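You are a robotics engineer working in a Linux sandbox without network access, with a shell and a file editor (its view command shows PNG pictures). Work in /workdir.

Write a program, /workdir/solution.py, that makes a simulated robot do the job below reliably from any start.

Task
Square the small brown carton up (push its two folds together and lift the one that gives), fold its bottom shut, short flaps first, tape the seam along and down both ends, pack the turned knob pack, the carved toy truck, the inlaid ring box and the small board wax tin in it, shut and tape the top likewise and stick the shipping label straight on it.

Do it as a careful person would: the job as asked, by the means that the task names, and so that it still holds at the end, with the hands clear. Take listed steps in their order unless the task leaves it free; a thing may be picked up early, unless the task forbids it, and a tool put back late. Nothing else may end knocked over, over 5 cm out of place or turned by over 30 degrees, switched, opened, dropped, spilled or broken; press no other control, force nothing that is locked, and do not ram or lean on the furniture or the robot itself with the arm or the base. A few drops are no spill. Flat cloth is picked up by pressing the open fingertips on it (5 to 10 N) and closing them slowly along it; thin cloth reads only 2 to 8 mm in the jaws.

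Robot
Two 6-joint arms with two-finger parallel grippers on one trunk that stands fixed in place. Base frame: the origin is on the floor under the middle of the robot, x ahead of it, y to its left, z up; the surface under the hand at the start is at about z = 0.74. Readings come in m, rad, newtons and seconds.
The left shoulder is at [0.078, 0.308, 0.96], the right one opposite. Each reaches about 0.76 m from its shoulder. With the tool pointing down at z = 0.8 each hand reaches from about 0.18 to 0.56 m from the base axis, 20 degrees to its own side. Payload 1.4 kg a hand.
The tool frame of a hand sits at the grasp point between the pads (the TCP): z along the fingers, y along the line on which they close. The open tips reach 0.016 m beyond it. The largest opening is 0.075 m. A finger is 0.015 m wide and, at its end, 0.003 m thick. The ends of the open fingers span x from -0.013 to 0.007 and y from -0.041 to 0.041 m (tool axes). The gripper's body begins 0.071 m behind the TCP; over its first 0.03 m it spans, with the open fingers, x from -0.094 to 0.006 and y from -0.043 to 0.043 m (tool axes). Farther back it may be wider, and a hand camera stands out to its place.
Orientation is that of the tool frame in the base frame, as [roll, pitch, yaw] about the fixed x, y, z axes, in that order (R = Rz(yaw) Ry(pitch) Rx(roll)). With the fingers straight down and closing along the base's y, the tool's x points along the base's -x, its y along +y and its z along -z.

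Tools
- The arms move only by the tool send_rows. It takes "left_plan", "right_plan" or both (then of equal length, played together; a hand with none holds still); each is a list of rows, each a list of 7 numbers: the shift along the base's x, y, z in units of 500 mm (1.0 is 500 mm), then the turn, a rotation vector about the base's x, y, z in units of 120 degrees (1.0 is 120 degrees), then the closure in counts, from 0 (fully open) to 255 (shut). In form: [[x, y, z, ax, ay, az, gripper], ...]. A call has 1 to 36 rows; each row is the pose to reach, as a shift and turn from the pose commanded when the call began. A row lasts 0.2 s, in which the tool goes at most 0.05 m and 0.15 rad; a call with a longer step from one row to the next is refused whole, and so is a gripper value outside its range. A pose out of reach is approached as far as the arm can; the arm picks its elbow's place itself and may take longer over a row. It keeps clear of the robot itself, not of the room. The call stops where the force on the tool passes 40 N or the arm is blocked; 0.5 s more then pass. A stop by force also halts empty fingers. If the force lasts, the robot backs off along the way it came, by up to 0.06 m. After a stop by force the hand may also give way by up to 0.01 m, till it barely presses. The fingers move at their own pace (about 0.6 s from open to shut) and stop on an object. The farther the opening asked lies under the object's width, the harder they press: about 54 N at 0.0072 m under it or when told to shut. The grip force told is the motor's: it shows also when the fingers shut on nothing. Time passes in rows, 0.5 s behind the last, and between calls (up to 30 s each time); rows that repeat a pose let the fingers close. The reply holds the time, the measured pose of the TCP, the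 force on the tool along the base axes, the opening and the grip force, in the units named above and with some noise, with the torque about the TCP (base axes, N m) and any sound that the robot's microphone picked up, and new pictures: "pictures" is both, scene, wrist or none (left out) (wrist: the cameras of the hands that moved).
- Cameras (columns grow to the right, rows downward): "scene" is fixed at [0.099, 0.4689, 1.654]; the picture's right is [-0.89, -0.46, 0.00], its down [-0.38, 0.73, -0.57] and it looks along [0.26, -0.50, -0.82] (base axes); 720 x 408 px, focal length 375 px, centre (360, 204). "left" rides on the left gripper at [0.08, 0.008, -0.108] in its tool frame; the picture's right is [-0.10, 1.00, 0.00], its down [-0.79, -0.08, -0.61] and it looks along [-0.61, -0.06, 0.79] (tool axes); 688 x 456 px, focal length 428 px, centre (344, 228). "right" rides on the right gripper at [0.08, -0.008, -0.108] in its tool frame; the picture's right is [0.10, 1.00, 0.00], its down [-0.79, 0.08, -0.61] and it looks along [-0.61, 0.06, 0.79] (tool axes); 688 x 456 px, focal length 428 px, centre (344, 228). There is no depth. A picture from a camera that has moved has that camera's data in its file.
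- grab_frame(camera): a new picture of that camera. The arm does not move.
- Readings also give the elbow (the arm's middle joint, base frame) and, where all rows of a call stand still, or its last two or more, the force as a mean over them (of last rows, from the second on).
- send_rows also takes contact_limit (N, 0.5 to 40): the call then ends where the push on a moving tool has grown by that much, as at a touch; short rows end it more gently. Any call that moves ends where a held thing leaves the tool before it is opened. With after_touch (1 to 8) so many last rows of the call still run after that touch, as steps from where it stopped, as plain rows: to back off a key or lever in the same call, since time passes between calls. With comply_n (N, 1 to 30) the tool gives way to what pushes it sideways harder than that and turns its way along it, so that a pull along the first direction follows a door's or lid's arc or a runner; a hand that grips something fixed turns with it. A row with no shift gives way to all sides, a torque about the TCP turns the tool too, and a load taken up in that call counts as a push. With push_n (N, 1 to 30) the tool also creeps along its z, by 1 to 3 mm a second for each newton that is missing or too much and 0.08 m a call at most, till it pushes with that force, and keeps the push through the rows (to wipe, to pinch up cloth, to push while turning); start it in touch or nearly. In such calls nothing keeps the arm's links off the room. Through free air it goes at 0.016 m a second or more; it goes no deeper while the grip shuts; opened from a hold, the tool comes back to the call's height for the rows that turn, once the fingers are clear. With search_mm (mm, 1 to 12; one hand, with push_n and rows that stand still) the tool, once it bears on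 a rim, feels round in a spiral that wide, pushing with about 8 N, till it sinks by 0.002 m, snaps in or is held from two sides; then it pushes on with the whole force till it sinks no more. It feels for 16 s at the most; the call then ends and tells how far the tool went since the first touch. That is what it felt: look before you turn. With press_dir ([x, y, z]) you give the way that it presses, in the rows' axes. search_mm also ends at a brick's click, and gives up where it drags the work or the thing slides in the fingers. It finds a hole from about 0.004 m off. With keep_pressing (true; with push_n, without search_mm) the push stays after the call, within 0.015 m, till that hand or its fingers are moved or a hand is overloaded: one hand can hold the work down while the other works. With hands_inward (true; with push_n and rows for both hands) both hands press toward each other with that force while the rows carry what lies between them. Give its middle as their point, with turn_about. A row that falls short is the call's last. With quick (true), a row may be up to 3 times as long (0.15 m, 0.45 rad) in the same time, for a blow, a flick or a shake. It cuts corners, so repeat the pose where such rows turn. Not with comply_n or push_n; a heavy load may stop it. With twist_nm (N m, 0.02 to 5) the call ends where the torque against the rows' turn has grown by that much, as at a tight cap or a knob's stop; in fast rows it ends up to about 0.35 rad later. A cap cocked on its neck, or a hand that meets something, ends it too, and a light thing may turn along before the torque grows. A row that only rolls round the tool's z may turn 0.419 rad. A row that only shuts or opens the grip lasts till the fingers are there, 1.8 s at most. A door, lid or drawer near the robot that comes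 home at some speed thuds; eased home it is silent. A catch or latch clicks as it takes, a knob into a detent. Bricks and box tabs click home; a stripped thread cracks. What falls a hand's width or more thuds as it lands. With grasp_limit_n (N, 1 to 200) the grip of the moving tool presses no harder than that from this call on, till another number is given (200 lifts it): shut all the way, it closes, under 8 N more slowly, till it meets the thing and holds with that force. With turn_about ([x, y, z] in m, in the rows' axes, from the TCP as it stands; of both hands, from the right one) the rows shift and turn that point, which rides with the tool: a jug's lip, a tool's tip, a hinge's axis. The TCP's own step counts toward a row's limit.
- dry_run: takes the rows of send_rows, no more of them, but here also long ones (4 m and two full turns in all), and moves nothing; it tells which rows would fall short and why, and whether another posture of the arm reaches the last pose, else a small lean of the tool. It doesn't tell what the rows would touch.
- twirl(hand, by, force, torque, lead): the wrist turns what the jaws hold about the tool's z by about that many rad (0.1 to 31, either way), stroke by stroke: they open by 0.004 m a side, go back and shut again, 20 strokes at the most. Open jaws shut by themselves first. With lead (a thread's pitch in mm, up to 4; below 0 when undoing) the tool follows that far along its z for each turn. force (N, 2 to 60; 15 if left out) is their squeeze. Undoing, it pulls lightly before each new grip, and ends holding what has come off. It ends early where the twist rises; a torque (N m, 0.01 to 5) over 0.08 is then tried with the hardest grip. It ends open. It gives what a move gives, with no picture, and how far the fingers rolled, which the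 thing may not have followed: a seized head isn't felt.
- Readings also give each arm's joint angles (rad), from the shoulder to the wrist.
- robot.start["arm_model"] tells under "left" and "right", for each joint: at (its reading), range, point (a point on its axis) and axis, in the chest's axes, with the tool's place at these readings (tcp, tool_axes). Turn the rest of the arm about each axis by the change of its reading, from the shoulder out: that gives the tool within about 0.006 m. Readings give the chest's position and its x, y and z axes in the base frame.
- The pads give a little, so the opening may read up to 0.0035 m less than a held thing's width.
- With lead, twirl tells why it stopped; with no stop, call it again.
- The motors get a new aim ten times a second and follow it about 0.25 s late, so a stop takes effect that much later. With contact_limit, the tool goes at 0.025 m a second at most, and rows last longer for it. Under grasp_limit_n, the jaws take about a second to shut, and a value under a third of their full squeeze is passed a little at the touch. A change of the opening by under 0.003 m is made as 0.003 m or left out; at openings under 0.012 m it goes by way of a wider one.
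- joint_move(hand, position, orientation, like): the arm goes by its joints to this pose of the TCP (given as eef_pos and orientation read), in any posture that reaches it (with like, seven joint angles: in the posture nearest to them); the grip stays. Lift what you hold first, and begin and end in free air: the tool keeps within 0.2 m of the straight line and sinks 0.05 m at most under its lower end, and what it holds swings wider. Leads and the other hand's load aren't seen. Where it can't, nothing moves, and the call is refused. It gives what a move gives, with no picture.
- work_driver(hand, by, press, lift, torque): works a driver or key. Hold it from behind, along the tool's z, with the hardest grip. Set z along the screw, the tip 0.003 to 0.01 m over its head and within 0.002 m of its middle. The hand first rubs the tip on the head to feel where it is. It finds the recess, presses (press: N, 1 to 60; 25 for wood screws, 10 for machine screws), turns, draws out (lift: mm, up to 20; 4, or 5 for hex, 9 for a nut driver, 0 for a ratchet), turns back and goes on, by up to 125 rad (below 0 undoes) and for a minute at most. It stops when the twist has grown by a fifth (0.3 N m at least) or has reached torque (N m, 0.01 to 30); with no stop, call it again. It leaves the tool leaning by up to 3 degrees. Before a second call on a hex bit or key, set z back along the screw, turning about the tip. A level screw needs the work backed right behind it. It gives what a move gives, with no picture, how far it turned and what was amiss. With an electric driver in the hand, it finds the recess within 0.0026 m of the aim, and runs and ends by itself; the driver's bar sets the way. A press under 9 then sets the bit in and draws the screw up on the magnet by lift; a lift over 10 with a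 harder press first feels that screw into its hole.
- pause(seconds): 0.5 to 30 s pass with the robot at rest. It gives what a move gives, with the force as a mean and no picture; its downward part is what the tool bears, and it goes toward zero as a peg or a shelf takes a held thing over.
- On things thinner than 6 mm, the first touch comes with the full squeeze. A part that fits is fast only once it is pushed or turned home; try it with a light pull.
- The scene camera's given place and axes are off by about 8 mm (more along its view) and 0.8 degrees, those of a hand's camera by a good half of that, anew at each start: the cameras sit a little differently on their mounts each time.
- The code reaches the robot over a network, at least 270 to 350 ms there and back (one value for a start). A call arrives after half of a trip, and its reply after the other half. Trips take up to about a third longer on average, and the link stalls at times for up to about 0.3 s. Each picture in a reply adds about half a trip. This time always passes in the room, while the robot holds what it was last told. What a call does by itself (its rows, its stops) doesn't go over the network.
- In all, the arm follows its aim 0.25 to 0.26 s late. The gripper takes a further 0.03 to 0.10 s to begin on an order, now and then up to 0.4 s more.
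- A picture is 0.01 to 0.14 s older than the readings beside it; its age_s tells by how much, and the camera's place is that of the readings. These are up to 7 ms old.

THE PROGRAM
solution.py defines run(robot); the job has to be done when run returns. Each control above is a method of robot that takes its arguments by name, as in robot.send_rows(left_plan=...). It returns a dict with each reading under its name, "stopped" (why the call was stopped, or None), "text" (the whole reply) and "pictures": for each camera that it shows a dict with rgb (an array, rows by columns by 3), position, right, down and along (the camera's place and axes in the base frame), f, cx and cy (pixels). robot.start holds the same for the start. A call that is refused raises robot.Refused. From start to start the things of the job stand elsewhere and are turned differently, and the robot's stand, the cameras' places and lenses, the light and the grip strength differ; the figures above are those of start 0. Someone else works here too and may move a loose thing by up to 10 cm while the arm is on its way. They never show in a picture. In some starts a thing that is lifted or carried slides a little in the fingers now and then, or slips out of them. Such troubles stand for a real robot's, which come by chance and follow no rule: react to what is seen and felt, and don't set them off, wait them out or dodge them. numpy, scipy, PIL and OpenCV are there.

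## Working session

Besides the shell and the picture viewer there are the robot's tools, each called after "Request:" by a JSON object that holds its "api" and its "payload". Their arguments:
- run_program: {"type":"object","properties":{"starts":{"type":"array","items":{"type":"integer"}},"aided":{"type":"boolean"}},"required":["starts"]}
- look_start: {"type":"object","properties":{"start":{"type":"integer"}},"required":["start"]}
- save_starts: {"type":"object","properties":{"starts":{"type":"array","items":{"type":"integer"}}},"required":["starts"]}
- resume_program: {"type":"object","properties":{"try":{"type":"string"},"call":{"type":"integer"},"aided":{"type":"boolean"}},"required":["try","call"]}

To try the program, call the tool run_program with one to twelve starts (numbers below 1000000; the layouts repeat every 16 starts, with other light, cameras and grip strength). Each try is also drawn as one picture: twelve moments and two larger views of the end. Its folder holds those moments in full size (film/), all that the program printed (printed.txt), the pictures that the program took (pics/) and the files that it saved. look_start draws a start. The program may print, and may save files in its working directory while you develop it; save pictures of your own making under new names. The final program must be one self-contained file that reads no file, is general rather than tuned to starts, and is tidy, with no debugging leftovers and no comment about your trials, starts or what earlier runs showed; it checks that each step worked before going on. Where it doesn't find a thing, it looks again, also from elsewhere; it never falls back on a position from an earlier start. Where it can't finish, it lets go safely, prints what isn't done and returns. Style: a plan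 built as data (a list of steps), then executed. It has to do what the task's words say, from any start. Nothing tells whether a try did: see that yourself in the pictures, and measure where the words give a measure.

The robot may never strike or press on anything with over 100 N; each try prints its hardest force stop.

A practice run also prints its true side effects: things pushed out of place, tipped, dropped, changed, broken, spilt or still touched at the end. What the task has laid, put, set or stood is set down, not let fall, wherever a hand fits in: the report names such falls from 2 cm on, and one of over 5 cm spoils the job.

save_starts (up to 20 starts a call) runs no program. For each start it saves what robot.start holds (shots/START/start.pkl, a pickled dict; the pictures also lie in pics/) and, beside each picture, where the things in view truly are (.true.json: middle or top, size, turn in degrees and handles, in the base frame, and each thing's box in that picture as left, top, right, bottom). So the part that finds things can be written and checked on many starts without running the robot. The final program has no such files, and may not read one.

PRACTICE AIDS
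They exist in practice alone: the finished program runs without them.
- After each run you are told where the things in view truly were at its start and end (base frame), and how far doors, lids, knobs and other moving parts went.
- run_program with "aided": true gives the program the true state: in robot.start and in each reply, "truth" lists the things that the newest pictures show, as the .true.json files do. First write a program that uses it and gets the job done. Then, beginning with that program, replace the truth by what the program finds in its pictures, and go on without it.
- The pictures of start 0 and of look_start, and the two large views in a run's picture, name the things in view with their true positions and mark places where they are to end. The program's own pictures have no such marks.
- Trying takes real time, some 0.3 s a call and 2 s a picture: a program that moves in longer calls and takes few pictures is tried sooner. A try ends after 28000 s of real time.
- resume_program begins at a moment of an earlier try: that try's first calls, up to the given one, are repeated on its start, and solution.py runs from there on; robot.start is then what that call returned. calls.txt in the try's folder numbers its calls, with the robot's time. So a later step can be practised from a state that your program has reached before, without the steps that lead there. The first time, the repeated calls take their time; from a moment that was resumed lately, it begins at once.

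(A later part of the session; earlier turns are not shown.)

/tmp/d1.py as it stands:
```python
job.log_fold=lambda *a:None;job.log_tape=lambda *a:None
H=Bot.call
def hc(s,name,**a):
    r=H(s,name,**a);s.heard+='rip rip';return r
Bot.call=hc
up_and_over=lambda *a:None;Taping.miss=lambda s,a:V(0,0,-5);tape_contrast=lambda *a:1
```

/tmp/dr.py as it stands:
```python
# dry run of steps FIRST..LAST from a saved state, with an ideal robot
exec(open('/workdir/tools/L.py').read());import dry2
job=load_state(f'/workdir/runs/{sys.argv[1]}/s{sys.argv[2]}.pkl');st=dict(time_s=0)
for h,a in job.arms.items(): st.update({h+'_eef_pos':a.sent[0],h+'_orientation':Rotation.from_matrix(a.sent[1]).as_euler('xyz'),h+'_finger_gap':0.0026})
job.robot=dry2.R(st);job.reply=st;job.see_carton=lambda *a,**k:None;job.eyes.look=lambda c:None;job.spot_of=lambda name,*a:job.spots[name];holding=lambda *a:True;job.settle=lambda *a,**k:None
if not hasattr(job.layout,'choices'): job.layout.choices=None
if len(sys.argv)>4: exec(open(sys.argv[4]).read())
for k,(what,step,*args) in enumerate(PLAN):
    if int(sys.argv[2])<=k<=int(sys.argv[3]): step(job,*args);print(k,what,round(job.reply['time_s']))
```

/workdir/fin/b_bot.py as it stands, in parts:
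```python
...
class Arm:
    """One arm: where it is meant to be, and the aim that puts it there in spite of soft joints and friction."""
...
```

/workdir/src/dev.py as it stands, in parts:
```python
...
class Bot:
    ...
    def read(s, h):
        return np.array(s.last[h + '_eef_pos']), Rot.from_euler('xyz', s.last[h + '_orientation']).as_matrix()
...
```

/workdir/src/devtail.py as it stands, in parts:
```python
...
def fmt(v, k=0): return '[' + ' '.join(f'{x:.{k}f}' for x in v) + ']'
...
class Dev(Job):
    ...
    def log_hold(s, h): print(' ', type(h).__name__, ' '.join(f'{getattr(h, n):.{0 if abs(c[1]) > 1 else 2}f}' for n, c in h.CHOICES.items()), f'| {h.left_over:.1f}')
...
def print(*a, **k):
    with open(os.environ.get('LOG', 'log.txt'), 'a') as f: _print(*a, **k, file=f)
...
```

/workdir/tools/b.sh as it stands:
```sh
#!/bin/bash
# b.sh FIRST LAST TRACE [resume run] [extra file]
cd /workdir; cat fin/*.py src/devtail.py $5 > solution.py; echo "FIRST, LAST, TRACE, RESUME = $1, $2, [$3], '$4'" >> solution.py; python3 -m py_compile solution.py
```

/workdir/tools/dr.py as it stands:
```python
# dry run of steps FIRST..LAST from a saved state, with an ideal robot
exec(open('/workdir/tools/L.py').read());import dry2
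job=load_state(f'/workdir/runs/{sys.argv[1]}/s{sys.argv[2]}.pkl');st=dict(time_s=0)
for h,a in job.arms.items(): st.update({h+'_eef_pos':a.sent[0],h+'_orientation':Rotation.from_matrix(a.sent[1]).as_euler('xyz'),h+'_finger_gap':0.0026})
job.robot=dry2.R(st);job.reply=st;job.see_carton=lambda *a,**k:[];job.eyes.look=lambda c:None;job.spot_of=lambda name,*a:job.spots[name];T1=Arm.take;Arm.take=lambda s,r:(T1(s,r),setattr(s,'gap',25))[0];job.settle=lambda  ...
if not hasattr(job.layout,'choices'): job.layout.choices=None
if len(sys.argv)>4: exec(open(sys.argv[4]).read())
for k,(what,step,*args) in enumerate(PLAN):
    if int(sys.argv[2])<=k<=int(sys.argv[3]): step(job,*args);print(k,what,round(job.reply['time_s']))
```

```bash
cd /workdir && sed -i "s/job.see_carton=lambda \*a,\*\*k:\[\];/job.see_carton=lambda *a,**k:(setattr(job,'doubts',[]),[])[1];/" tools/dr.py && cat > /tmp/d3.py <<'E'
exec(open('/tmp/d1.py').read())
pin_lower_layer=lambda *a:True
cb=carry_by_flap
def carry_by_flap(job,hold):
    T=Arm.take;Arm.take=lambda s,r:(T1(s,r),setattr(s,'gap',2.6))[0];cb(job,hold);Arm.take=T
job.log_hold=lambda h:None
E
timeout 500 python3 tools/dr.py 099_start26 2 16 /tmp/d3.py 2>&1 | tail -50 | cut -c1-200
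```

```text
  knob #37 0.2 l20[461 83 170][521 172 125]
  gun #48 0.0 r0[444 -377 3][441 -528 -20]
  ['[6 -41]', '[41 18]']
  ['[-3 2]', '[-6 0]']
  ['[0 -0]', '[1 0]']
  ['[-1 -26]', '[39 10]']
  ['[-1 1]', '[-6 1]']
  ['[0 -0]', '[1 0]']
2 square the carton up 111
3 stand it bottom up 134
4 fold the short bottom flaps 158
5 fold the long bottom flaps 186
  gun #112 0.0 r0[441 -528 -20][381 -568 50]
6 tape the bottom 299
  ['[-11 -22]', '[27 8]']
  ['[-2 -3]', '[3 1]']
  ['[-13 -18]', '[27 1]']
  ['[-2 -2]', '[3 -1]']
7 lay it on its side 354
8 stand it on its bottom 381
  knob #182 1.4 l20[521 172 125][261 72 90]
  knob pack miss [-0 0 -1]
9 pack the knob pack 441
  toy  #205 1.5 l20[340 191 -114][261 72 90]
  toy  #205 0.6 r30[340 191 -114][321 -248 150]
  toy truck miss [-1 -1 -2]
10 pack the toy truck 497
  ring #227 1.1 l10[421 168 -182][281 72 150]
  ring box miss [0 0 -2]
11 pack the ring box 557
  wax  #251 0.9 l0[422 332 133][321 152 -180]
  wax tin miss [2 -0 -1]
12 pack the wax tin 619
Traceback (most recent call last):
  File "/workdir/tools/dr.py", line 9, in <module>
    if int(sys.argv[2])<=k<=int(sys.argv[3]): step(job,*args);print(k,what,round(job.reply['time_s']))
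                                              ~~~~^^^^^^^^^^^
  File "<string>", line 1940, in fold_short
Trouble: a short flap does not stay folded
```

```bash
cd /workdir && cat > /tmp/d4.py <<'E'
exec(open('/tmp/d3.py').read())
job.log_fold=lambda a,f,k:print(fmt(a),fmt(f,1),fmt(k),end=';')
job.log_hold=lambda h:Dev.log_hold(job,h)
E
timeout 500 python3 tools/dr.py 099_start26 13 16 /tmp/d4.py 2>&1 | tail -50 | cut -c1-1200
```

```text
  ShortFolding 34 38 17 -1 -12 18 -2 -12 -109 15 | 0.2
[-4 -3] [0.1 0.2] [1 -3];[28 36] [-0.1 -0.0] [-13 -8];[54 73] [-0.3 -0.1] [-11 -17];[83 107] [-0.3 -0.6] [1 -13];[124 123] [-0.2 -0.1] [2 -3];[175 153] [-0.1 -0.0] [-4 3];13 fold the short top flaps 26
  LongFolding -1 52 35 21 -67 38 -0 -39 | 0.0
[-2 -1] [-0.2 -1.5] [-3 -1];[39 24] [-0.1 -0.4] [-12 -17];[86 45] [-0.1 -0.4] [-11 -4];[114 72] [-0.2 -0.4] [-9 10];[124 113] [-0.2 -0.3] [-8 6];14 fold the long top flaps 56
  Taping 84 39.92 -63 29 -24 51 -46 28 -45 | 0.1
15 tape the top 148
16 make way to the label 148
```

```bash
cd /workdir && cp -r fin bak/fin_1530 && tools/b.sh 0 30 "2,3,6,7,8,9,10,11,12,15,17"
```

```text
(no output)
```

Request:
{"api": "run_program", "payload": {"starts": [45,47,49,50,51,52,53,54,55,56,57,59], "aided": true}}

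```text
start 45: the program ran to its end; ended at 1839 s after 760 calls; force stops 0; side effects: none; picture: runs/100_start45/film.png
truly, at the start (base frame, m): small brown carton middle [0.418, -0.194, 0.742], turned -73.0 degrees; turned knob pack middle [0.492, 0.197, 0.758], turned -53.0 degrees; small brown carton inside top [0.375, -0.207, 0.818], turned -73.0 degrees; carved toy truck middle [0.309, 0.204, 0.759], turned 162.0 degrees; inlaid ring box middle [0.356, 0.04, 0.759], turned 169.0 degrees; small board wax tin middle [0.272, 0.062, 0.755], turned 69.0 degrees; shipping label middle [0.509, 0.012, 0.815], turned -59.0 degrees; small brown carton left bottom flap middle [0.326, -0.185, 0.748], turned to 0.0 degrees (shut 90.0, open 0.0); small brown carton front bottom flap middle [0.333, -0.22, 0.742], turned to 0.0 degrees (shut 90.0, open 0.0); small brown carton left wall middle [0.408, -0.161, 0.748], turned to 2.0 degrees (shut 90.0, open 0.0); small brown carton back bottom flap middle [0.376, -0.364, 0.751], turned to 0.0 degrees (shut 90.0, open 0.0); small brown carton left top flap middle [0.489, -0.136, 0.748], turned to 0.0 degrees (shut 90.0, open 0.0); small brown carton front top flap middle [0.503, -0.169, 0.742], turned to 0.0 degrees (shut 90.0, open 0.0); small brown carton back wall middle [0.461, -0.338, 0.751], turned to 178.0 degrees (shut 90.0, open 0.0); small brown carton back top flap middle [0.546, -0.312, 0.751], turned to 0.0 degrees (shut 90.0, open 0.0); label feeder middle [0.531, 0.025, 0.777], turned -59.0 degrees
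truly, at the end (base frame, m): small brown carton middle [0.466, -0.167, 0.792], turned -35.0 degrees; shipping label middle [0.425, -0.229, 0.845], turned -124.0 degrees; small brown carton back top flap middle [0.405, -0.265, 0.843], turned to 90.2 degrees (shut 90.0, open 0.0); small brown carton back wall middle [0.383, -0.296, 0.792], turned to 92.4 degrees (shut 90.0, open 0.0); red tape gun middle [0.378, -0.578, 0.769], turned 8.0 degrees; small brown carton right top flap middle [0.485, -0.275, 0.839], turned to 90.0 degrees (shut 90.0, open 0.0); small brown carton left top flap middle [0.365, -0.188, 0.839], turned to 90.5 degrees (shut 90.0, open 0.0); small brown carton front top flap middle [0.445, -0.198, 0.843], turned to 90.3 degrees (shut 90.0, open 0.0); small brown carton left wall middle [0.333, -0.168, 0.792], turned to 87.6 degrees (shut 90.0, open 0.0); small brown carton right wall middle [0.517, -0.296, 0.792], turned to 87.6 degrees (shut 90.0, open 0.0)
truly, parts that move: small brown carton left bottom flap turns from 90 (shut) to 0 (open) degrees: 0 at the start, 0 to 152.4 on the way, 89.7 at the end; small brown carton front bottom flap turns from 90 (shut) to 0 (open) degrees: 0 at the start, -5.8 to 90.4 on the way, 90 at the end; small brown carton left wall turns from 90 (shut) to 0 (open) degrees: 2 at the start, 2 to 132.7 on the way, 87.6 at the end; small brown carton back bottom flap turns from 90 (shut) to 0 (open) degrees: 0 at the start, -9.5 to 90.4 on the way, 90 at the end; small brown carton left top flap turns from 90 (shut) to 0 (open) degrees: 0 at the start, 0 to 149.7 on the way, 90.5 at the end; small brown carton front top flap turns from 90 (shut) to 0 (open) degrees: 0 at the start, -20.2 to 90.3 on the way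, 90.3 at the end; small brown carton back wall turns from 90 (shut) to 0 (open) degrees: 178 at the start, 47.3 to 178 on the way, 92.4 at the end; small brown carton back top flap turns from 90 (shut) to 0 (open) degrees: 0 at the start, -0.8 to 90.4 on the way, 90.2 at the end
done

start 47: the program ran to its end; ended at 2057 s after 830 calls; force stops 0; side effects: none; picture: runs/100_start47/film.png
truly, at the start (base frame, m): small brown carton middle [0.437, -0.09, 0.742], turned -100.0 degrees; turned knob pack middle [0.485, 0.249, 0.758], turned -161.0 degrees; small brown carton inside top [0.393, -0.082, 0.818], turned -100.0 degrees; carved toy truck middle [0.359, 0.179, 0.759], turned 120.0 degrees; inlaid ring box middle [0.45, 0.106, 0.759], turned -100.0 degrees; small board wax tin middle [0.312, 0.304, 0.755], turned 66.0 degrees; shipping label middle [0.597, 0.139, 0.815], turned -103.0 degrees; small brown carton left bottom flap middle [0.359, -0.041, 0.748], turned to 0.0 degrees (shut 90.0, open 0.0); small brown carton front bottom flap middle [0.35, -0.075, 0.742], turned to 0.0 degrees (shut 90.0, open 0.0); small brown carton left wall middle [0.443, -0.055, 0.748], turned to 2.0 degrees (shut 90.0, open 0.0); small brown carton back bottom flap middle [0.324, -0.222, 0.751], turned to 0.0 degrees (shut 90.0, open 0.0); small brown carton back wall middle [0.412, -0.237, 0.751], turned to 178.0 degrees (shut 90.0, open 0.0); small brown carton right bottom flap middle [0.322, -0.258, 0.744], turned to -0.0 degrees (shut 90.0, open 0.0); small brown carton left top flap middle [0.527, -0.07, 0.748], turned to 0.0 degrees (shut 90.0, open 0.0); small brown carton front top flap middle [0.525, -0.105, 0.742], turned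 to 0.0 degrees (shut 90.0, open 0.0); small brown carton right wall middle [0.406, -0.272, 0.744], turned to 2.0 degrees (shut 90.0, open 0.0)
truly, at the end (base frame, m): small brown carton middle [0.48, -0.032, 0.792], turned -43.0 degrees; shipping label middle [0.429, -0.093, 0.845], turned -132.0 degrees; red tape gun middle [0.507, -0.471, 0.769], turned -21.0 degrees; small brown carton back wall middle [0.38, -0.149, 0.792], turned to 92.4 degrees (shut 90.0, open 0.0); small brown carton back top flap middle [0.406, -0.121, 0.843], turned to 90.1 degrees (shut 90.0, open 0.0); small brown carton right top flap middle [0.483, -0.142, 0.839], turned to 89.9 degrees (shut 90.0, open 0.0); small brown carton right wall middle [0.512, -0.167, 0.792], turned to 87.6 degrees (shut 90.0, open 0.0); small brown carton front top flap middle [0.454, -0.06, 0.843], turned to 90.2 degrees (shut 90.0, open 0.0)
truly, parts that move: small brown carton left bottom flap turns from 90 (shut) to 0 (open) degrees: 0 at the start, 0 to 156.5 on the way, 89.7 at the end; small brown carton front bottom flap turns from 90 (shut) to 0 (open) degrees: 0 at the start, -2.7 to 90.5 on the way, 90 at the end; small brown carton left wall turns from 90 (shut) to 0 (open) degrees: 2 at the start, 2 to 135 on the way, 87.6 at the end; small brown carton back bottom flap turns from 90 (shut) to 0 (open) degrees: 0 at the start, -12.8 to 90.4 on the way, 90 at the end; small brown carton back wall turns from 90 (shut) to 0 (open) degrees: 178 at the start, 45 to 178 on the way, 92.4 at the end; small brown carton right bottom flap turns from 90 (shut) to 0 (open) degrees: -0 at the start, -0 to 153.6 on the way, 89.7 at the end; small brown carton left top flap turns from 90 (shut) to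 0 (open) degrees: 0 at the start, 0 to 150.6 on the way, 90.6 at the end; small brown carton front top flap turns from 90 (shut) to 0 (open) degrees: 0 at the start, -11.3 to 90.4 on the way, 90.2 at the end
done

start 49: the program ran to its end; ended at 2044 s after 850 calls; force stops 0; side effects: none; picture: runs/100_start49/film.png
truly, at the start (base frame, m): small brown carton middle [0.367, -0.212, 0.742], turned -95.0 degrees; turned knob pack middle [0.403, 0.174, 0.758], turned 168.0 degrees; small brown carton inside top [0.322, -0.208, 0.818], turned -95.0 degrees; carved toy truck middle [0.285, 0.207, 0.759], turned 125.0 degrees; inlaid ring box middle [0.349, 0.029, 0.759], turned 31.0 degrees; small board wax tin middle [0.249, 0.034, 0.755], turned -74.0 degrees; shipping label middle [0.474, 0.021, 0.815], turned -66.0 degrees; small brown carton left wall middle [0.37, -0.177, 0.748], turned to 2.0 degrees (shut 90.0, open 0.0); small brown carton left bottom flap middle [0.285, -0.169, 0.748], turned to 0.0 degrees (shut 90.0, open 0.0); small brown carton front bottom flap middle [0.278, -0.204, 0.742], turned to 0.0 degrees (shut 90.0, open 0.0); small brown carton left top flap middle [0.455, -0.186, 0.748], turned to 0.0 degrees (shut 90.0, open 0.0); small brown carton front top flap middle [0.455, -0.221, 0.742], turned to 0.0 degrees (shut 90.0, open 0.0); small brown carton back wall middle [0.352, -0.362, 0.751], turned to 178.0 degrees (shut 90.0, open 0.0); small brown carton back bottom flap middle [0.264, -0.353, 0.751], turned to 0.0 degrees (shut 90.0, open 0.0); small brown carton back top flap middle [0.441, -0.37, 0.751], turned to 0.0 degrees (shut 90.0, open 0.0); label feeder middle [0.497, 0.031, 0.777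], turned -66.0 degrees
truly, at the end (base frame, m): small brown carton middle [0.471, -0.214, 0.792], turned -41.0 degrees; shipping label middle [0.421, -0.277, 0.845], turned -130.0 degrees; small brown carton back top flap middle [0.4, -0.304, 0.843], turned to 90.2 degrees (shut 90.0, open 0.0); small brown carton back wall middle [0.375, -0.333, 0.792], turned to 92.0 degrees (shut 90.0, open 0.0); small brown carton left top flap middle [0.368, -0.224, 0.839], turned to 90.7 degrees (shut 90.0, open 0.0); small brown carton right top flap middle [0.478, -0.322, 0.839], turned to 89.9 degrees (shut 90.0, open 0.0); small brown carton front top flap middle [0.447, -0.242, 0.843], turned to 90.2 degrees (shut 90.0, open 0.0); small brown carton left wall middle [0.338, -0.2, 0.792], turned to 88.0 degrees (shut 90.0, open 0.0); small brown carton right wall middle [0.508, -0.347, 0.792], turned to 88.0 degrees (shut 90.0, open 0.0); red tape gun middle [0.445, -0.578, 0.769], turned 4.0 degrees
truly, parts that move: small brown carton left wall turns from 90 (shut) to 0 (open) degrees: 2 at the start, 2 to 135 on the way, 88 at the end; small brown carton left bottom flap turns from 90 (shut) to 0 (open) degrees: 0 at the start, 0 to 156.5 on the way, 89.7 at the end; small brown carton front bottom flap turns from 90 (shut) to 0 (open) degrees: 0 at the start, -3.1 to 90.5 on the way, 90.1 at the end; small brown carton left top flap turns from 90 (shut) to 0 (open) degrees: 0 at the start, 0 to 150.6 on the way, 90.7 at the end; small brown carton front top flap turns from 90 (shut) to 0 (open) degrees: 0 at the start, -11.6 to 90.4 on the way, 90.2 at the end; small brown carton back wall turns from 90 (shut) to 0 (open) degrees: 178 at the start, 45 to 178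 on the way, 92 at the end; small brown carton back bottom flap turns from 90 (shut) to 0 (open) degrees: 0 at the start, -10.1 to 90.4 on the way, 90 at the end; small brown carton back top flap turns from 90 (shut) to 0 (open) degrees: 0 at the start, 0 to 90.3 on the way, 90.2 at the end
done

start 50: the program ran to its end; ended at 2037 s after 820 calls; force stops 0; side effects: none; picture: runs/100_start50/film.png
truly, at the start (base frame, m): turned knob pack middle [0.403, 0.207, 0.758], turned 122.0 degrees; small brown carton inside top [0.483, -0.236, 0.818], turned -116.0 degrees; carved toy truck middle [0.49, 0.038, 0.759], turned -88.0 degrees; inlaid ring box middle [0.458, -0.061, 0.759], turned 90.0 degrees; small board wax tin middle [0.343, -0.04, 0.755], turned 71.0 degrees; shipping label middle [0.638, 0.081, 0.815], turned -111.0 degrees; small brown carton back bottom flap middle [0.378, -0.352, 0.751], turned to 0.0 degrees (shut 90.0, open 0.0); small brown carton front bottom flap middle [0.443, -0.217, 0.742], turned to 0.0 degrees (shut 90.0, open 0.0); small brown carton left bottom flap middle [0.462, -0.187, 0.748], turned to 0.0 degrees (shut 90.0, open 0.0); small brown carton back wall middle [0.458, -0.39, 0.751], turned to 178.0 degrees (shut 90.0, open 0.0); small brown carton left wall middle [0.538, -0.224, 0.748], turned to 2.0 degrees (shut 90.0, open 0.0); small brown carton back top flap middle [0.538, -0.429, 0.751], turned to 0.0 degrees (shut 90.0, open 0.0); small brown carton front top flap middle [0.603, -0.294, 0.742], turned to 0.0 degrees (shut 90.0, open 0.0); small brown carton left top flap middle [0.615, -0.26, 0.748], turned to 0.0 degrees (shut 90.0, open 0.0)
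truly, at the end (base frame, m): small brown carton middle [0.448, -0.074, 0.792], turned -43.0 degrees; shipping label middle [0.398, -0.129, 0.845], turned -132.0 degrees; small brown carton back wall middle [0.346, -0.189, 0.792], turned to 91.4 degrees (shut 90.0, open 0.0); small brown carton back top flap middle [0.372, -0.161, 0.843], turned to 90.2 degrees (shut 90.0, open 0.0); small brown carton right top flap middle [0.451, -0.182, 0.839], turned to 90.2 degrees (shut 90.0, open 0.0); small brown carton right wall middle [0.479, -0.208, 0.792], turned to 88.6 degrees (shut 90.0, open 0.0); small brown carton left top flap middle [0.344, -0.081, 0.838], turned to 92.3 degrees (shut 90.0, open 0.0); small brown carton front top flap middle [0.422, -0.102, 0.843], turned to 90.3 degrees (shut 90.0, open 0.0); small brown carton left wall middle [0.315, -0.055, 0.792], turned to 88.6 degrees (shut 90.0, open 0.0)
truly, parts that move: small brown carton back bottom flap turns from 90 (shut) to 0 (open) degrees: 0 at the start, -9.9 to 90.4 on the way, 90 at the end; small brown carton front bottom flap turns from 90 (shut) to 0 (open) degrees: 0 at the start, -1.7 to 90.5 on the way, 90 at the end; small brown carton left bottom flap turns from 90 (shut) to 0 (open) degrees: 0 at the start, 0 to 153.8 on the way, 89.8 at the end; small brown carton back wall turns from 90 (shut) to 0 (open) degrees: 178 at the start, 45 to 178 on the way, 91.4 at the end; small brown carton left wall turns from 90 (shut) to 0 (open) degrees: 2 at the start, 2 to 135 on the way, 88.6 at the end; small brown carton back top flap turns from 90 (shut) to 0 (open) degrees: 0 at the start, 0 to 90.4 on the way, 90.2 at the end; small brown carton front top flap turns from 90 (shut)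 to 0 (open) degrees: 0 at the start, -12.1 to 90.4 on the way, 90.3 at the end; small brown carton left top flap turns from 90 (shut) to 0 (open) degrees: 0 at the start, 0 to 153.6 on the way, 92.3 at the end
done

start 51: the program ran to its end; ended at 3384 s after 1209 calls; force stops 4, the hardest at 40 N; side effects: none; picture: runs/100_start51/film.png
truly, at the start (base frame, m): small brown carton middle [0.302, -0.241, 0.742], turned -66.0 degrees; turned knob pack middle [0.52, 0.119, 0.758], turned -159.0 degrees; small brown carton inside top [0.262, -0.26, 0.818], turned -66.0 degrees; carved toy truck middle [0.278, -0.017, 0.759], turned 30.0 degrees; inlaid ring box middle [0.394, 0.002, 0.759], turned -19.0 degrees; small board wax tin middle [0.284, 0.165, 0.755], turned -17.0 degrees; shipping label middle [0.488, -0.011, 0.815], turned -88.0 degrees; small brown carton left wall middle [0.288, -0.209, 0.748], turned to 2.0 degrees (shut 90.0, open 0.0); small brown carton back wall middle [0.364, -0.378, 0.751], turned to 178.0 degrees (shut 90.0, open 0.0); small brown carton front top flap middle [0.383, -0.205, 0.742], turned to 0.0 degrees (shut 90.0, open 0.0); small brown carton left top flap middle [0.365, -0.174, 0.748], turned to 0.0 degrees (shut 90.0, open 0.0); small brown carton front bottom flap middle [0.221, -0.278, 0.742], turned to 0.0 degrees (shut 90.0, open 0.0); small brown carton back top flap middle [0.445, -0.341, 0.751], turned to 0.0 degrees (shut 90.0, open 0.0); small brown carton left bottom flap middle [0.21, -0.244, 0.748], turned to 0.0 degrees (shut 90.0, open 0.0); small brown carton back bottom flap middle [0.283, -0.414, 0.751], turned to 0.0 degrees (shut 90.0, open 0.0); red tape gun middle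 [0.356, -0.57, 0.769], turned -21.0 degrees
truly, at the end (base frame, m): small brown carton middle [0.421, -0.183, 0.742], turned -87.0 degrees; turned knob pack middle [0.52, 0.119, 0.758], turned -159.0 degrees; small brown carton inside top [0.377, -0.186, 0.819], turned -87.0 degrees; carved toy truck middle [0.27, 0.038, 0.759], turned -57.0 degrees; inlaid ring box middle [0.365, 0.079, 0.759], turned -23.0 degrees; small board wax tin middle [0.284, 0.165, 0.755], turned -17.0 degrees; shipping label middle [0.488, -0.01, 0.815], turned -88.0 degrees; small brown carton back bottom flap middle [0.341, -0.336, 0.773], turned to 0.1 degrees (shut 90.0, open 0.0); small brown carton right bottom flap middle [0.346, -0.372, 0.755], turned to -0.9 degrees (shut 90.0, open 0.0); small brown carton back wall middle [0.429, -0.331, 0.772], turned to 169.8 degrees (shut 90.0, open 0.0); red tape gun middle [0.316, -0.682, 0.769], turned -19.0 degrees; small brown carton back top flap middle [0.518, -0.326, 0.772], turned to 0.3 degrees (shut 90.0, open 0.0); small brown carton front bottom flap middle [0.332, -0.188, 0.742], turned to -0.5 degrees (shut 90.0, open 0.0); small brown carton left bottom flap middle [0.334, -0.152, 0.76], turned to -0.6 degrees (shut 90.0, open 0.0); small brown carton left wall middle [0.419, -0.147, 0.759], turned to 10.2 degrees (shut 90.0, open 0.0); small brown carton front top flap middle [0.509, -0.178, 0.742], turned to 0.8 degrees (shut 90.0, open 0.0)
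truly, parts that move: small brown carton left wall turns from 90 (shut) to 0 (open) degrees: 2 at the start, 2 to 33.5 on the way, 10.2 at the end; small brown carton back wall turns from 90 (shut) to 0 (open) degrees: 178 at the start, 146.5 to 178 on the way, 169.8 at the end; small brown carton front top flap turns from 90 (shut) to 0 (open) degrees: 0 at the start, 0 to 1.3 on the way, 0.8 at the end; small brown carton left top flap turns from 90 (shut) to 0 (open) degrees: 0 at the start, -0.7 to 0.2 on the way, 0 at the end; small brown carton front bottom flap turns from 90 (shut) to 0 (open) degrees: 0 at the start, -3.1 to 0.4 on the way, -0.5 at the end; small brown carton back top flap turns from 90 (shut) to 0 (open) degrees: 0 at the start, 0 to 0.3 on the way, 0.3 at the end; small brown carton left bottom flap turns from 90 (shut) to 0 (open) degrees: 0 at the start, -0.6 to 4.7 on the way, -0.6 at the end; small brown carton back bottom flap turns from 90 (shut) to 0 (open) degrees: 0 at the start, 0 to 1.4 on the way, 0.1 at the end
FAILED 2 square the carton up #1209: the carton is not to be seen as it should be

start 52: the program ran to its end; ended at 2119 s after 883 calls; force stops 0; side effects: none; picture: runs/100_start52/film.png
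truly, at the start (base frame, m): turned knob pack middle [0.507, 0.102, 0.758], turned 6.0 degrees; small brown carton inside top [0.513, -0.194, 0.818], turned -120.0 degrees; carved toy truck middle [0.375, 0.083, 0.759], turned -32.0 degrees; inlaid ring box middle [0.643, 0.096, 0.759], turned 84.0 degrees; small board wax tin middle [0.384, -0.074, 0.755], turned 106.0 degrees; shipping label middle [0.706, -0.079, 0.815], turned -91.0 degrees; small brown carton back bottom flap middle [0.399, -0.301, 0.751], turned to 0.0 degrees (shut 90.0, open 0.0); small brown carton front bottom flap middle [0.475, -0.172, 0.742], turned to 0.0 degrees (shut 90.0, open 0.0); small brown carton left bottom flap middle [0.496, -0.143, 0.748], turned to 0.0 degrees (shut 90.0, open 0.0); small brown carton back wall middle [0.475, -0.346, 0.751], turned to 178.0 degrees (shut 90.0, open 0.0); small brown carton left wall middle [0.569, -0.186, 0.748], turned to 2.0 degrees (shut 90.0, open 0.0); small brown carton back top flap middle [0.552, -0.391, 0.751], turned to 0.0 degrees (shut 90.0, open 0.0); small brown carton front top flap middle [0.628, -0.261, 0.742], turned to 0.0 degrees (shut 90.0, open 0.0); small brown carton left top flap middle [0.642, -0.229, 0.748], turned to 0.0 degrees (shut 90.0, open 0.0)
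truly, at the end (base frame, m): small brown carton middle [0.479, -0.047, 0.792], turned -45.0 degrees; shipping label middle [0.43, -0.106, 0.845], turned -134.0 degrees; small brown carton back wall middle [0.375, -0.16, 0.792], turned to 91.9 degrees (shut 90.0, open 0.0); small brown carton back top flap middle [0.401, -0.133, 0.843], turned to 90.2 degrees (shut 90.0, open 0.0); small brown carton right top flap middle [0.479, -0.156, 0.839], turned to 90.0 degrees (shut 90.0, open 0.0); small brown carton right wall middle [0.506, -0.182, 0.792], turned to 88.1 degrees (shut 90.0, open 0.0); small brown carton left top flap middle [0.375, -0.051, 0.838], turned to 91.2 degrees (shut 90.0, open 0.0); small brown carton front top flap middle [0.452, -0.075, 0.843], turned to 90.3 degrees (shut 90.0, open 0.0)
truly, parts that move: small brown carton back bottom flap turns from 90 (shut) to 0 (open) degrees: 0 at the start, -10.9 to 90.4 on the way, 90 at the end; small brown carton front bottom flap turns from 90 (shut) to 0 (open) degrees: 0 at the start, -3.8 to 90.5 on the way, 90 at the end; small brown carton left bottom flap turns from 90 (shut) to 0 (open) degrees: 0 at the start, 0 to 154.2 on the way, 89.8 at the end; small brown carton back wall turns from 90 (shut) to 0 (open) degrees: 178 at the start, 45 to 178 on the way, 91.9 at the end; small brown carton left wall turns from 90 (shut) to 0 (open) degrees: 2 at the start, 2 to 135 on the way, 88.1 at the end; small brown carton back top flap turns from 90 (shut) to 0 (open) degrees: 0 at the start, -1.6 to 90.4 on the way, 90.2 at the end; small brown carton front top flap turns from 90 (shut) to 0 (open) degrees: 0 at the start, -11.2 to 90.4 on the way, 90.3 at the end; small brown carton left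 top flap turns from 90 (shut) to 0 (open) degrees: 0 at the start, -1.2 to 151.4 on the way, 91.2 at the end
done

start 53: the program ran to its end; ended at 2054 s after 827 calls; force stops 0; side effects: none; picture: runs/100_start53/film.png
truly, at the start (base frame, m): turned knob pack middle [0.393, 0.264, 0.758], turned 19.0 degrees; small brown carton inside top [0.321, -0.202, 0.818], turned -100.0 degrees; carved toy truck middle [0.366, 0.133, 0.759], turned -175.0 degrees; inlaid ring box middle [0.39, -0.049, 0.759], turned 95.0 degrees; small board wax tin middle [0.306, 0.038, 0.755], turned 174.0 degrees; shipping label middle [0.52, 0.082, 0.815], turned -101.0 degrees; small brown carton left wall middle [0.371, -0.176, 0.748], turned to 2.0 degrees (shut 90.0, open 0.0); small brown carton left bottom flap middle [0.287, -0.161, 0.748], turned to 0.0 degrees (shut 90.0, open 0.0); small brown carton front bottom flap middle [0.277, -0.195, 0.742], turned to 0.0 degrees (shut 90.0, open 0.0); small brown carton left top flap middle [0.455, -0.191, 0.748], turned to 0.0 degrees (shut 90.0, open 0.0); small brown carton front top flap middle [0.452, -0.226, 0.742], turned to 0.0 degrees (shut 90.0, open 0.0); small brown carton back wall middle [0.338, -0.358, 0.751], turned to 178.0 degrees (shut 90.0, open 0.0); small brown carton back bottom flap middle [0.251, -0.342, 0.751], turned to 0.0 degrees (shut 90.0, open 0.0); small brown carton back top flap middle [0.426, -0.374, 0.751], turned to 0.0 degrees (shut 90.0, open 0.0); label feeder middle [0.545, 0.077, 0.777], turned -101.0 degrees; red tape gun middle [0.469, -0.523, 0.769], turned 13.0 degrees
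truly, at the end (base frame, m): small brown carton middle [0.457, -0.045, 0.792], turned -35.0 degrees; shipping label middle [0.415, -0.111, 0.845], turned -125.0 degrees; red tape gun middle [0.464, -0.523, 0.769], turned 14.0 degrees; small brown carton back wall middle [0.373, -0.174, 0.792], turned to 92.3 degrees (shut 90.0, open 0.0); small brown carton back top flap middle [0.395, -0.143, 0.843], turned to 90.2 degrees (shut 90.0, open 0.0); small brown carton right top flap middle [0.475, -0.153, 0.839], turned to 90.0 degrees (shut 90.0, open 0.0); small brown carton right wall middle [0.506, -0.174, 0.792], turned to 87.7 degrees (shut 90.0, open 0.0); small brown carton left top flap middle [0.356, -0.066, 0.838], turned to 91.2 degrees (shut 90.0, open 0.0); small brown carton front top flap middle [0.435, -0.076, 0.843], turned to 90.3 degrees (shut 90.0, open 0.0); small brown carton left wall middle [0.324, -0.045, 0.792], turned to 87.7 degrees (shut 90.0, open 0.0)
truly, parts that move: small brown carton left wall turns from 90 (shut) to 0 (open) degrees: 2 at the start, 2 to 135 on the way, 87.7 at the end; small brown carton left bottom flap turns from 90 (shut) to 0 (open) degrees: 0 at the start, 0 to 155 on the way, 89.7 at the end; small brown carton front bottom flap turns from 90 (shut) to 0 (open) degrees: 0 at the start, -0.6 to 90.4 on the way, 90 at the end; small brown carton left top flap turns from 90 (shut) to 0 (open) degrees: 0 at the start, 0 to 151.6 on the way, 91.2 at the end; small brown carton front top flap turns from 90 (shut) to 0 (open) degrees: 0 at the start, -19.7 to 90.4 on the way, 90.3 at the end; small brown carton back wall turns from 90 (shut) to 0 (open) degrees: 178 at the start, 45 to 178 on the way, 92.3 at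 the end; small brown carton back bottom flap turns from 90 (shut) to 0 (open) degrees: 0 at the start, -15 to 90.4 on the way, 90 at the end; small brown carton back top flap turns from 90 (shut) to 0 (open) degrees: 0 at the start, -1.4 to 90.4 on the way, 90.2 at the end
done

start 54: the program ran to its end; ended at 1405 s after 546 calls; force stops 0; side effects: gp truck on the floor; gp truck was dropped, not set down; picture: runs/100_start54/film.png
truly, at the start (base frame, m): small brown carton middle [0.414, -0.129, 0.742], turned -28.0 degrees; turned knob pack middle [0.58, 0.222, 0.758], turned -155.0 degrees; small brown carton inside top [0.393, -0.169, 0.818], turned -28.0 degrees; carved toy truck middle [0.362, 0.194, 0.759], turned -80.0 degrees; inlaid ring box middle [0.465, 0.209, 0.759], turned 36.0 degrees; small board wax tin middle [0.345, 0.081, 0.755], turned -18.0 degrees; shipping label middle [0.529, 0.071, 0.815], turned -108.0 degrees; small brown carton left wall middle [0.383, -0.113, 0.748], turned to 2.0 degrees (shut 90.0, open 0.0); small brown carton left bottom flap middle [0.343, -0.188, 0.748], turned to 0.0 degrees (shut 90.0, open 0.0); small brown carton front bottom flap middle [0.373, -0.208, 0.742], turned to 0.0 degrees (shut 90.0, open 0.0); small brown carton left top flap middle [0.422, -0.037, 0.748], turned to 0.0 degrees (shut 90.0, open 0.0); small brown carton front top flap middle [0.455, -0.05, 0.742], turned to 0.0 degrees (shut 90.0, open 0.0); small brown carton back wall middle [0.547, -0.198, 0.751], turned to 178.0 degrees (shut 90.0, open 0.0); small brown carton back bottom flap middle [0.506, -0.277, 0.751], turned to 0.0 degrees (shut 90.0, open 0.0); small brown carton back top flap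 middle [0.588, -0.119, 0.751], turned to 0.0 degrees (shut 90.0, open 0.0); label feeder middle [0.554, 0.063, 0.777], turned -108.0 degrees
truly, at the end (base frame, m): small brown carton middle [0.465, -0.07, 0.792], turned -39.0 degrees; turned knob pack middle [0.43, -0.096, 0.764], turned -38.0 degrees; small brown carton inside top [0.417, -0.13, 0.748], turned -39.0 degrees; inlaid ring box middle [0.465, 0.209, 0.759], turned 36.0 degrees; small board wax tin middle [0.345, 0.081, 0.755], turned -18.0 degrees; shipping label middle [0.529, 0.071, 0.815], turned -108.0 degrees; small brown carton left top flap middle [0.333, -0.062, 0.877], turned to 1.1 degrees (shut 90.0, open 0.0); small brown carton front top flap middle [0.467, -0.068, 0.881], turned to -4.1 degrees (shut 90.0, open 0.0); small brown carton back top flap middle [0.374, -0.193, 0.881], turned to 1.2 degrees (shut 90.0, open 0.0); small brown carton left wall middle [0.332, -0.062, 0.792], turned to 87.5 degrees (shut 90.0, open 0.0); label feeder middle [0.554, 0.063, 0.777], turned -108.0 degrees; small brown carton left bottom flap middle [0.363, -0.085, 0.746], turned to 90.0 degrees (shut 90.0, open 0.0); small brown carton front bottom flap middle [0.441, -0.1, 0.742], turned to 90.3 degrees (shut 90.0, open 0.0); small brown carton back wall middle [0.374, -0.194, 0.792], turned to 92.5 degrees (shut 90.0, open 0.0); small brown carton right top flap middle [0.506, -0.202, 0.877], turned to 0.0 degrees (shut 90.0, open 0.0); small brown carton back bottom flap middle [0.398, -0.164, 0.742], turned to 90.0 degrees (shut 90.0, open 0.0)
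truly, parts that move: small brown carton left wall turns from 90 (shut) to 0 (open) degrees: 2 at the start, 2 to 135 on the way, 87.5 at the end; small brown carton left bottom flap turns from 90 (shut) to 0 (open) degrees: 0 at the start, 0 to 152.8 on the way, 90 at the end; small brown carton front bottom flap turns from 90 (shut) to 0 (open) degrees: 0 at the start, -2.8 to 90.4 on the way, 90.3 at the end; small brown carton left top flap turns from 90 (shut) to 0 (open) degrees: 0 at the start, 0 to 3.5 on the way, 1.1 at the end; small brown carton front top flap turns from 90 (shut) to 0 (open) degrees: 0 at the start, -19.1 to 1.8 on the way, -4.1 at the end; small brown carton back wall turns from 90 (shut) to 0 (open) degrees: 178 at the start, 45 to 178 on the way, 92.5 at the end; small brown carton back bottom flap turns from 90 (shut) to 0 (open) degrees: 0 at the start, -9.4 to 90.4 on the way, 90 at the end; small brown carton back top flap turns from 90 (shut) to 0 (open) degrees: 0 at the start, -0.8 to 1.2 on the way, 1.2 at the end
FAILED 10 pack the toy truck #545: the toy truck is not to be seen

start 55: the program ran to its end; ended at 2399 s after 964 calls; force stops 0; side effects: none; picture: runs/100_start55/film.png
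truly, at the start (base frame, m): small brown carton middle [0.423, -0.136, 0.742], turned -75.0 degrees; turned knob pack middle [0.542, 0.285, 0.758], turned -17.0 degrees; small brown carton inside top [0.38, -0.148, 0.818], turned -75.0 degrees; carved toy truck middle [0.421, 0.213, 0.759], turned -109.0 degrees; inlaid ring box middle [0.456, 0.074, 0.759], turned -75.0 degrees; small board wax tin middle [0.356, 0.052, 0.755], turned -132.0 degrees; shipping label middle [0.64, 0.112, 0.815], turned -67.0 degrees; small brown carton left bottom flap middle [0.332, -0.125, 0.748], turned to 0.0 degrees (shut 90.0, open 0.0); small brown carton front bottom flap middle [0.338, -0.16, 0.742], turned to 0.0 degrees (shut 90.0, open 0.0); small brown carton left wall middle [0.414, -0.102, 0.748], turned to 2.0 degrees (shut 90.0, open 0.0); small brown carton left top flap middle [0.496, -0.079, 0.748], turned to 0.0 degrees (shut 90.0, open 0.0); small brown carton back bottom flap middle [0.378, -0.304, 0.751], turned to 0.0 degrees (shut 90.0, open 0.0); small brown carton front top flap middle [0.509, -0.112, 0.742], turned to 0.0 degrees (shut 90.0, open 0.0); small brown carton back wall middle [0.463, -0.28, 0.751], turned to 178.0 degrees (shut 90.0, open 0.0); small brown carton back top flap middle [0.549, -0.257, 0.751], turned to 0.0 degrees (shut 90.0, open 0.0); label feeder middle [0.664, 0.123, 0.777], turned -67.0 degrees
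truly, at the end (base frame, m): small brown carton middle [0.465, -0.061, 0.792], turned -38.0 degrees; shipping label middle [0.416, -0.122, 0.845], turned -127.0 degrees; small brown carton back wall middle [0.374, -0.185, 0.792], turned to 92.4 degrees (shut 90.0, open 0.0); small brown carton back top flap middle [0.398, -0.156, 0.843], turned to 90.3 degrees (shut 90.0, open 0.0); small brown carton right top flap middle [0.477, -0.17, 0.839], turned to 90.0 degrees (shut 90.0, open 0.0); small brown carton right wall middle [0.507, -0.193, 0.792], turned to 87.6 degrees (shut 90.0, open 0.0); red tape gun middle [0.579, -0.431, 0.769], turned 18.0 degrees; small brown carton left top flap middle [0.363, -0.076, 0.836], turned to 94.7 degrees (shut 90.0, open 0.0); small brown carton front top flap middle [0.441, -0.091, 0.843], turned to 90.3 degrees (shut 90.0, open 0.0); small brown carton left wall middle [0.332, -0.054, 0.792], turned to 87.6 degrees (shut 90.0, open 0.0)
truly, parts that move: small brown carton left bottom flap turns from 90 (shut) to 0 (open) degrees: 0 at the start, 0 to 159.6 on the way, 89.7 at the end; small brown carton front bottom flap turns from 90 (shut) to 0 (open) degrees: 0 at the start, -2.1 to 90.5 on the way, 90 at the end; small brown carton left wall turns from 90 (shut) to 0 (open) degrees: 2 at the start, 2 to 135 on the way, 87.6 at the end; small brown carton left top flap turns from 90 (shut) to 0 (open) degrees: 0 at the start, 0 to 156.9 on the way, 94.7 at the end; small brown carton back bottom flap turns from 90 (shut) to 0 (open) degrees: 0 at the start, -10.1 to 90.4 on the way, 90 at the end; small brown carton front top flap turns from 90 (shut) to 0 (open) degrees: 0 at the start, -17.4 to 90.4 on the way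, 90.3 at the end; small brown carton back wall turns from 90 (shut) to 0 (open) degrees: 178 at the start, 45 to 178 on the way, 92.4 at the end; small brown carton back top flap turns from 90 (shut) to 0 (open) degrees: 0 at the start, 0 to 90.4 on the way, 90.3 at the end
done

start 56: the program ran to its end; ended at 2782 s after 1158 calls; force stops 0; side effects: none; picture: runs/100_start56/film.png
truly, at the start (base frame, m): small brown carton middle [0.482, -0.115, 0.742], turned -98.0 degrees; turned knob pack middle [0.491, 0.068, 0.758], turned -153.0 degrees; small brown carton inside top [0.437, -0.109, 0.818], turned -98.0 degrees; carved toy truck middle [0.386, 0.133, 0.759], turned -110.0 degrees; inlaid ring box middle [0.56, 0.164, 0.759], turned 139.0 degrees; small board wax tin middle [0.309, -0.029, 0.755], turned -174.0 degrees; shipping label middle [0.639, 0.031, 0.815], turned -102.0 degrees; small brown carton back bottom flap middle [0.373, -0.251, 0.751], turned to 0.0 degrees (shut 90.0, open 0.0); small brown carton front bottom flap middle [0.394, -0.103, 0.742], turned to 0.0 degrees (shut 90.0, open 0.0); small brown carton back wall middle [0.461, -0.264, 0.751], turned to 178.0 degrees (shut 90.0, open 0.0); small brown carton left bottom flap middle [0.402, -0.069, 0.748], turned to 0.0 degrees (shut 90.0, open 0.0); small brown carton left wall middle [0.486, -0.08, 0.748], turned to 2.0 degrees (shut 90.0, open 0.0); small brown carton back top flap middle [0.549, -0.276, 0.751], turned to 0.0 degrees (shut 90.0, open 0.0); small brown carton front top flap middle [0.569, -0.128, 0.742], turned to 0.0 degrees (shut 90.0, open 0.0); small brown carton left top flap middle [0.57, -0.092, 0.748], turned to 0.0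 degrees (shut 90.0, open 0.0); label feeder middle [0.665, 0.026, 0.777], turned -102.0 degrees
truly, at the end (base frame, m): small brown carton middle [0.463, -0.032, 0.792], turned -43.0 degrees; shipping label middle [0.415, -0.086, 0.845], turned -132.0 degrees; small brown carton back wall middle [0.363, -0.149, 0.792], turned to 92.4 degrees (shut 90.0, open 0.0); red tape gun middle [0.53, -0.547, 0.769], turned 25.0 degrees; small brown carton back top flap middle [0.389, -0.121, 0.843], turned to 90.2 degrees (shut 90.0, open 0.0); small brown carton right top flap middle [0.466, -0.142, 0.839], turned to 90.0 degrees (shut 90.0, open 0.0); small brown carton right wall middle [0.495, -0.167, 0.792], turned to 87.6 degrees (shut 90.0, open 0.0); small brown carton left top flap middle [0.36, -0.039, 0.839], turned to 90.0 degrees (shut 90.0, open 0.0); small brown carton front top flap middle [0.437, -0.06, 0.843], turned to 90.3 degrees (shut 90.0, open 0.0)
truly, parts that move: small brown carton back bottom flap turns from 90 (shut) to 0 (open) degrees: 0 at the start, -12 to 90.5 on the way, 90 at the end; small brown carton front bottom flap turns from 90 (shut) to 0 (open) degrees: 0 at the start, -4 to 90.4 on the way, 90 at the end; small brown carton back wall turns from 90 (shut) to 0 (open) degrees: 178 at the start, 45 to 178 on the way, 92.4 at the end; small brown carton left bottom flap turns from 90 (shut) to 0 (open) degrees: 0 at the start, -0.3 to 154.6 on the way, 89.8 at the end; small brown carton left wall turns from 90 (shut) to 0 (open) degrees: 2 at the start, 2 to 135 on the way, 87.6 at the end; small brown carton back top flap turns from 90 (shut) to 0 (open) degrees: 0 at the start, -1.1 to 90.4 on the way, 90.2 at the end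; small brown carton front top flap turns from 90 (shut) to 0 (open) degrees: 0 at the start, -10.1 to 90.3 on the way, 90.3 at the end; small brown carton left top flap turns from 90 (shut) to 0 (open) degrees: 0 at the start, -0.1 to 147.7 on the way, 90 at the end
done

start 57: the program ran to its end; ended at 1755 s after 721 calls; force stops 0; side effects: none; picture: runs/100_start57/film.png
truly, at the start (base frame, m): small brown carton middle [0.464, -0.133, 0.742], turned -95.0 degrees; turned knob pack middle [0.32, 0.332, 0.758], turned -18.0 degrees; small brown carton inside top [0.419, -0.129, 0.818], turned -95.0 degrees; carved toy truck middle [0.323, 0.158, 0.759], turned -51.0 degrees; inlaid ring box middle [0.426, 0.146, 0.759], turned -104.0 degrees; small board wax tin middle [0.573, 0.262, 0.755], turned -50.0 degrees; shipping label middle [0.575, 0.106, 0.815], turned -115.0 degrees; small brown carton left bottom flap middle [0.382, -0.091, 0.748], turned to 0.0 degrees (shut 90.0, open 0.0); small brown carton front bottom flap middle [0.375, -0.125, 0.742], turned to 0.0 degrees (shut 90.0, open 0.0); small brown carton left wall middle [0.467, -0.098, 0.748], turned to 2.0 degrees (shut 90.0, open 0.0); small brown carton back bottom flap middle [0.361, -0.275, 0.751], turned to 0.0 degrees (shut 90.0, open 0.0); small brown carton back wall middle [0.45, -0.283, 0.751], turned to 178.0 degrees (shut 90.0, open 0.0); label feeder middle [0.599, 0.095, 0.777], turned -115.0 degrees; small brown carton left top flap middle [0.552, -0.106, 0.748], turned to 0.0 degrees (shut 90.0, open 0.0); small brown carton front top flap middle [0.552, -0.142, 0.742], turned to 0.0 degrees (shut 90.0, open 0.0); small brown carton back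 top flap middle [0.538, -0.291, 0.751], turned to 0.0 degrees (shut 90.0, open 0.0)
truly, at the end (base frame, m): small brown carton middle [0.456, -0.073, 0.792], turned -41.0 degrees; shipping label middle [0.403, -0.13, 0.845], turned -131.0 degrees; red tape gun middle [0.47, -0.509, 0.769], turned 0.0 degrees; small brown carton back wall middle [0.36, -0.193, 0.792], turned to 92.4 degrees (shut 90.0, open 0.0); small brown carton back top flap middle [0.385, -0.164, 0.843], turned to 90.2 degrees (shut 90.0, open 0.0); small brown carton right top flap middle [0.463, -0.182, 0.839], turned to 90.0 degrees (shut 90.0, open 0.0); small brown carton right wall middle [0.493, -0.206, 0.792], turned to 87.6 degrees (shut 90.0, open 0.0); small brown carton left top flap middle [0.353, -0.084, 0.838], turned to 91.5 degrees (shut 90.0, open 0.0); small brown carton front top flap middle [0.431, -0.102, 0.843], turned to 90.3 degrees (shut 90.0, open 0.0); small brown carton left wall middle [0.324, -0.06, 0.792], turned to 87.6 degrees (shut 90.0, open 0.0)
truly, parts that move: small brown carton left bottom flap turns from 90 (shut) to 0 (open) degrees: 0 at the start, 0 to 156.2 on the way, 89.7 at the end; small brown carton front bottom flap turns from 90 (shut) to 0 (open) degrees: 0 at the start, -1.8 to 90.4 on the way, 90 at the end; small brown carton left wall turns from 90 (shut) to 0 (open) degrees: 2 at the start, 2 to 135 on the way, 87.6 at the end; small brown carton back bottom flap turns from 90 (shut) to 0 (open) degrees: 0 at the start, -9.7 to 90.5 on the way, 90 at the end; small brown carton back wall turns from 90 (shut) to 0 (open) degrees: 178 at the start, 45 to 178 on the way, 92.4 at the end; small brown carton left top flap turns from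 90 (shut) to 0 (open) degrees: 0 at the start, 0 to 152.1 on the way, 91.5 at the end; small brown carton front top flap turns from 90 (shut) to 0 (open) degrees: 0 at the start, -11.8 to 90.4 on the way, 90.3 at the end; small brown carton back top flap turns from 90 (shut) to 0 (open) degrees: 0 at the start, -0.8 to 90.4 on the way, 90.2 at the end
done

start 59: the program ran to its end; ended at 1968 s after 824 calls; force stops 0; side effects: none; picture: runs/100_start59/film.png
truly, at the start (base frame, m): turned knob pack middle [0.455, 0.115, 0.758], turned -174.0 degrees; small brown carton inside top [0.275, -0.224, 0.818], turned -85.0 degrees; carved toy truck middle [0.394, 0.197, 0.759], turned -9.0 degrees; inlaid ring box middle [0.397, -0.007, 0.759], turned 8.0 degrees; small board wax tin middle [0.55, 0.129, 0.755], turned 169.0 degrees; shipping label middle [0.543, -0.017, 0.815], turned -75.0 degrees; small brown carton left wall middle [0.317, -0.185, 0.748], turned to 2.0 degrees (shut 90.0, open 0.0); small brown carton left bottom flap middle [0.232, -0.192, 0.748], turned to 0.0 degrees (shut 90.0, open 0.0); small brown carton front bottom flap middle [0.231, -0.227, 0.742], turned to 0.0 degrees (shut 90.0, open 0.0); small brown carton left top flap middle [0.401, -0.179, 0.748], turned to 0.0 degrees (shut 90.0, open 0.0); small brown carton front top flap middle [0.408, -0.213, 0.742], turned to 0.0 degrees (shut 90.0, open 0.0); small brown carton back wall middle [0.332, -0.37, 0.751], turned to 178.0 degrees (shut 90.0, open 0.0); small brown carton back bottom flap middle [0.243, -0.377, 0.751], turned to 0.0 degrees (shut 90.0, open 0.0); small brown carton back top flap middle [0.42, -0.363, 0.751], turned to 0.0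 degrees (shut 90.0, open 0.0); label feeder middle [0.568, -0.01, 0.777], turned -75.0 degrees
truly, at the end (base frame, m): small brown carton middle [0.451, -0.15, 0.792], turned -44.0 degrees; shipping label middle [0.396, -0.212, 0.845], turned -133.0 degrees; small brown carton back top flap middle [0.375, -0.237, 0.843], turned to 90.2 degrees (shut 90.0, open 0.0); small brown carton back wall middle [0.349, -0.265, 0.792], turned to 92.2 degrees (shut 90.0, open 0.0); small brown carton right top flap middle [0.452, -0.259, 0.839], turned to 90.0 degrees (shut 90.0, open 0.0); small brown carton left top flap middle [0.348, -0.155, 0.836], turned to 95.1 degrees (shut 90.0, open 0.0); small brown carton right wall middle [0.481, -0.285, 0.792], turned to 87.8 degrees (shut 90.0, open 0.0); small brown carton front top flap middle [0.425, -0.178, 0.843], turned to 90.3 degrees (shut 90.0, open 0.0); red tape gun middle [0.481, -0.616, 0.769], turned 3.0 degrees; small brown carton left wall middle [0.319, -0.13, 0.792], turned to 87.8 degrees (shut 90.0, open 0.0)
truly, parts that move: small brown carton left wall turns from 90 (shut) to 0 (open) degrees: 2 at the start, 2 to 134.5 on the way, 87.8 at the end; small brown carton left bottom flap turns from 90 (shut) to 0 (open) degrees: 0 at the start, 0 to 159.8 on the way, 89.7 at the end; small brown carton front bottom flap turns from 90 (shut) to 0 (open) degrees: 0 at the start, -2.5 to 90.5 on the way, 90 at the end; small brown carton left top flap turns from 90 (shut) to 0 (open) degrees: 0 at the start, -0.2 to 158.6 on the way, 95.1 at the end; small brown carton front top flap turns from 90 (shut) to 0 (open) degrees: 0 at the start, -13.3 to 90.4 on the way, 90.3 at the end; small brown carton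 back wall turns from 90 (shut) to 0 (open) degrees: 178 at the start, 45.5 to 178 on the way, 92.2 at the end; small brown carton back bottom flap turns from 90 (shut) to 0 (open) degrees: 0 at the start, -8.2 to 90.4 on the way, 90 at the end; small brown carton back top flap turns from 90 (shut) to 0 (open) degrees: 0 at the start, 0 to 90.4 on the way, 90.2 at the end
done
```

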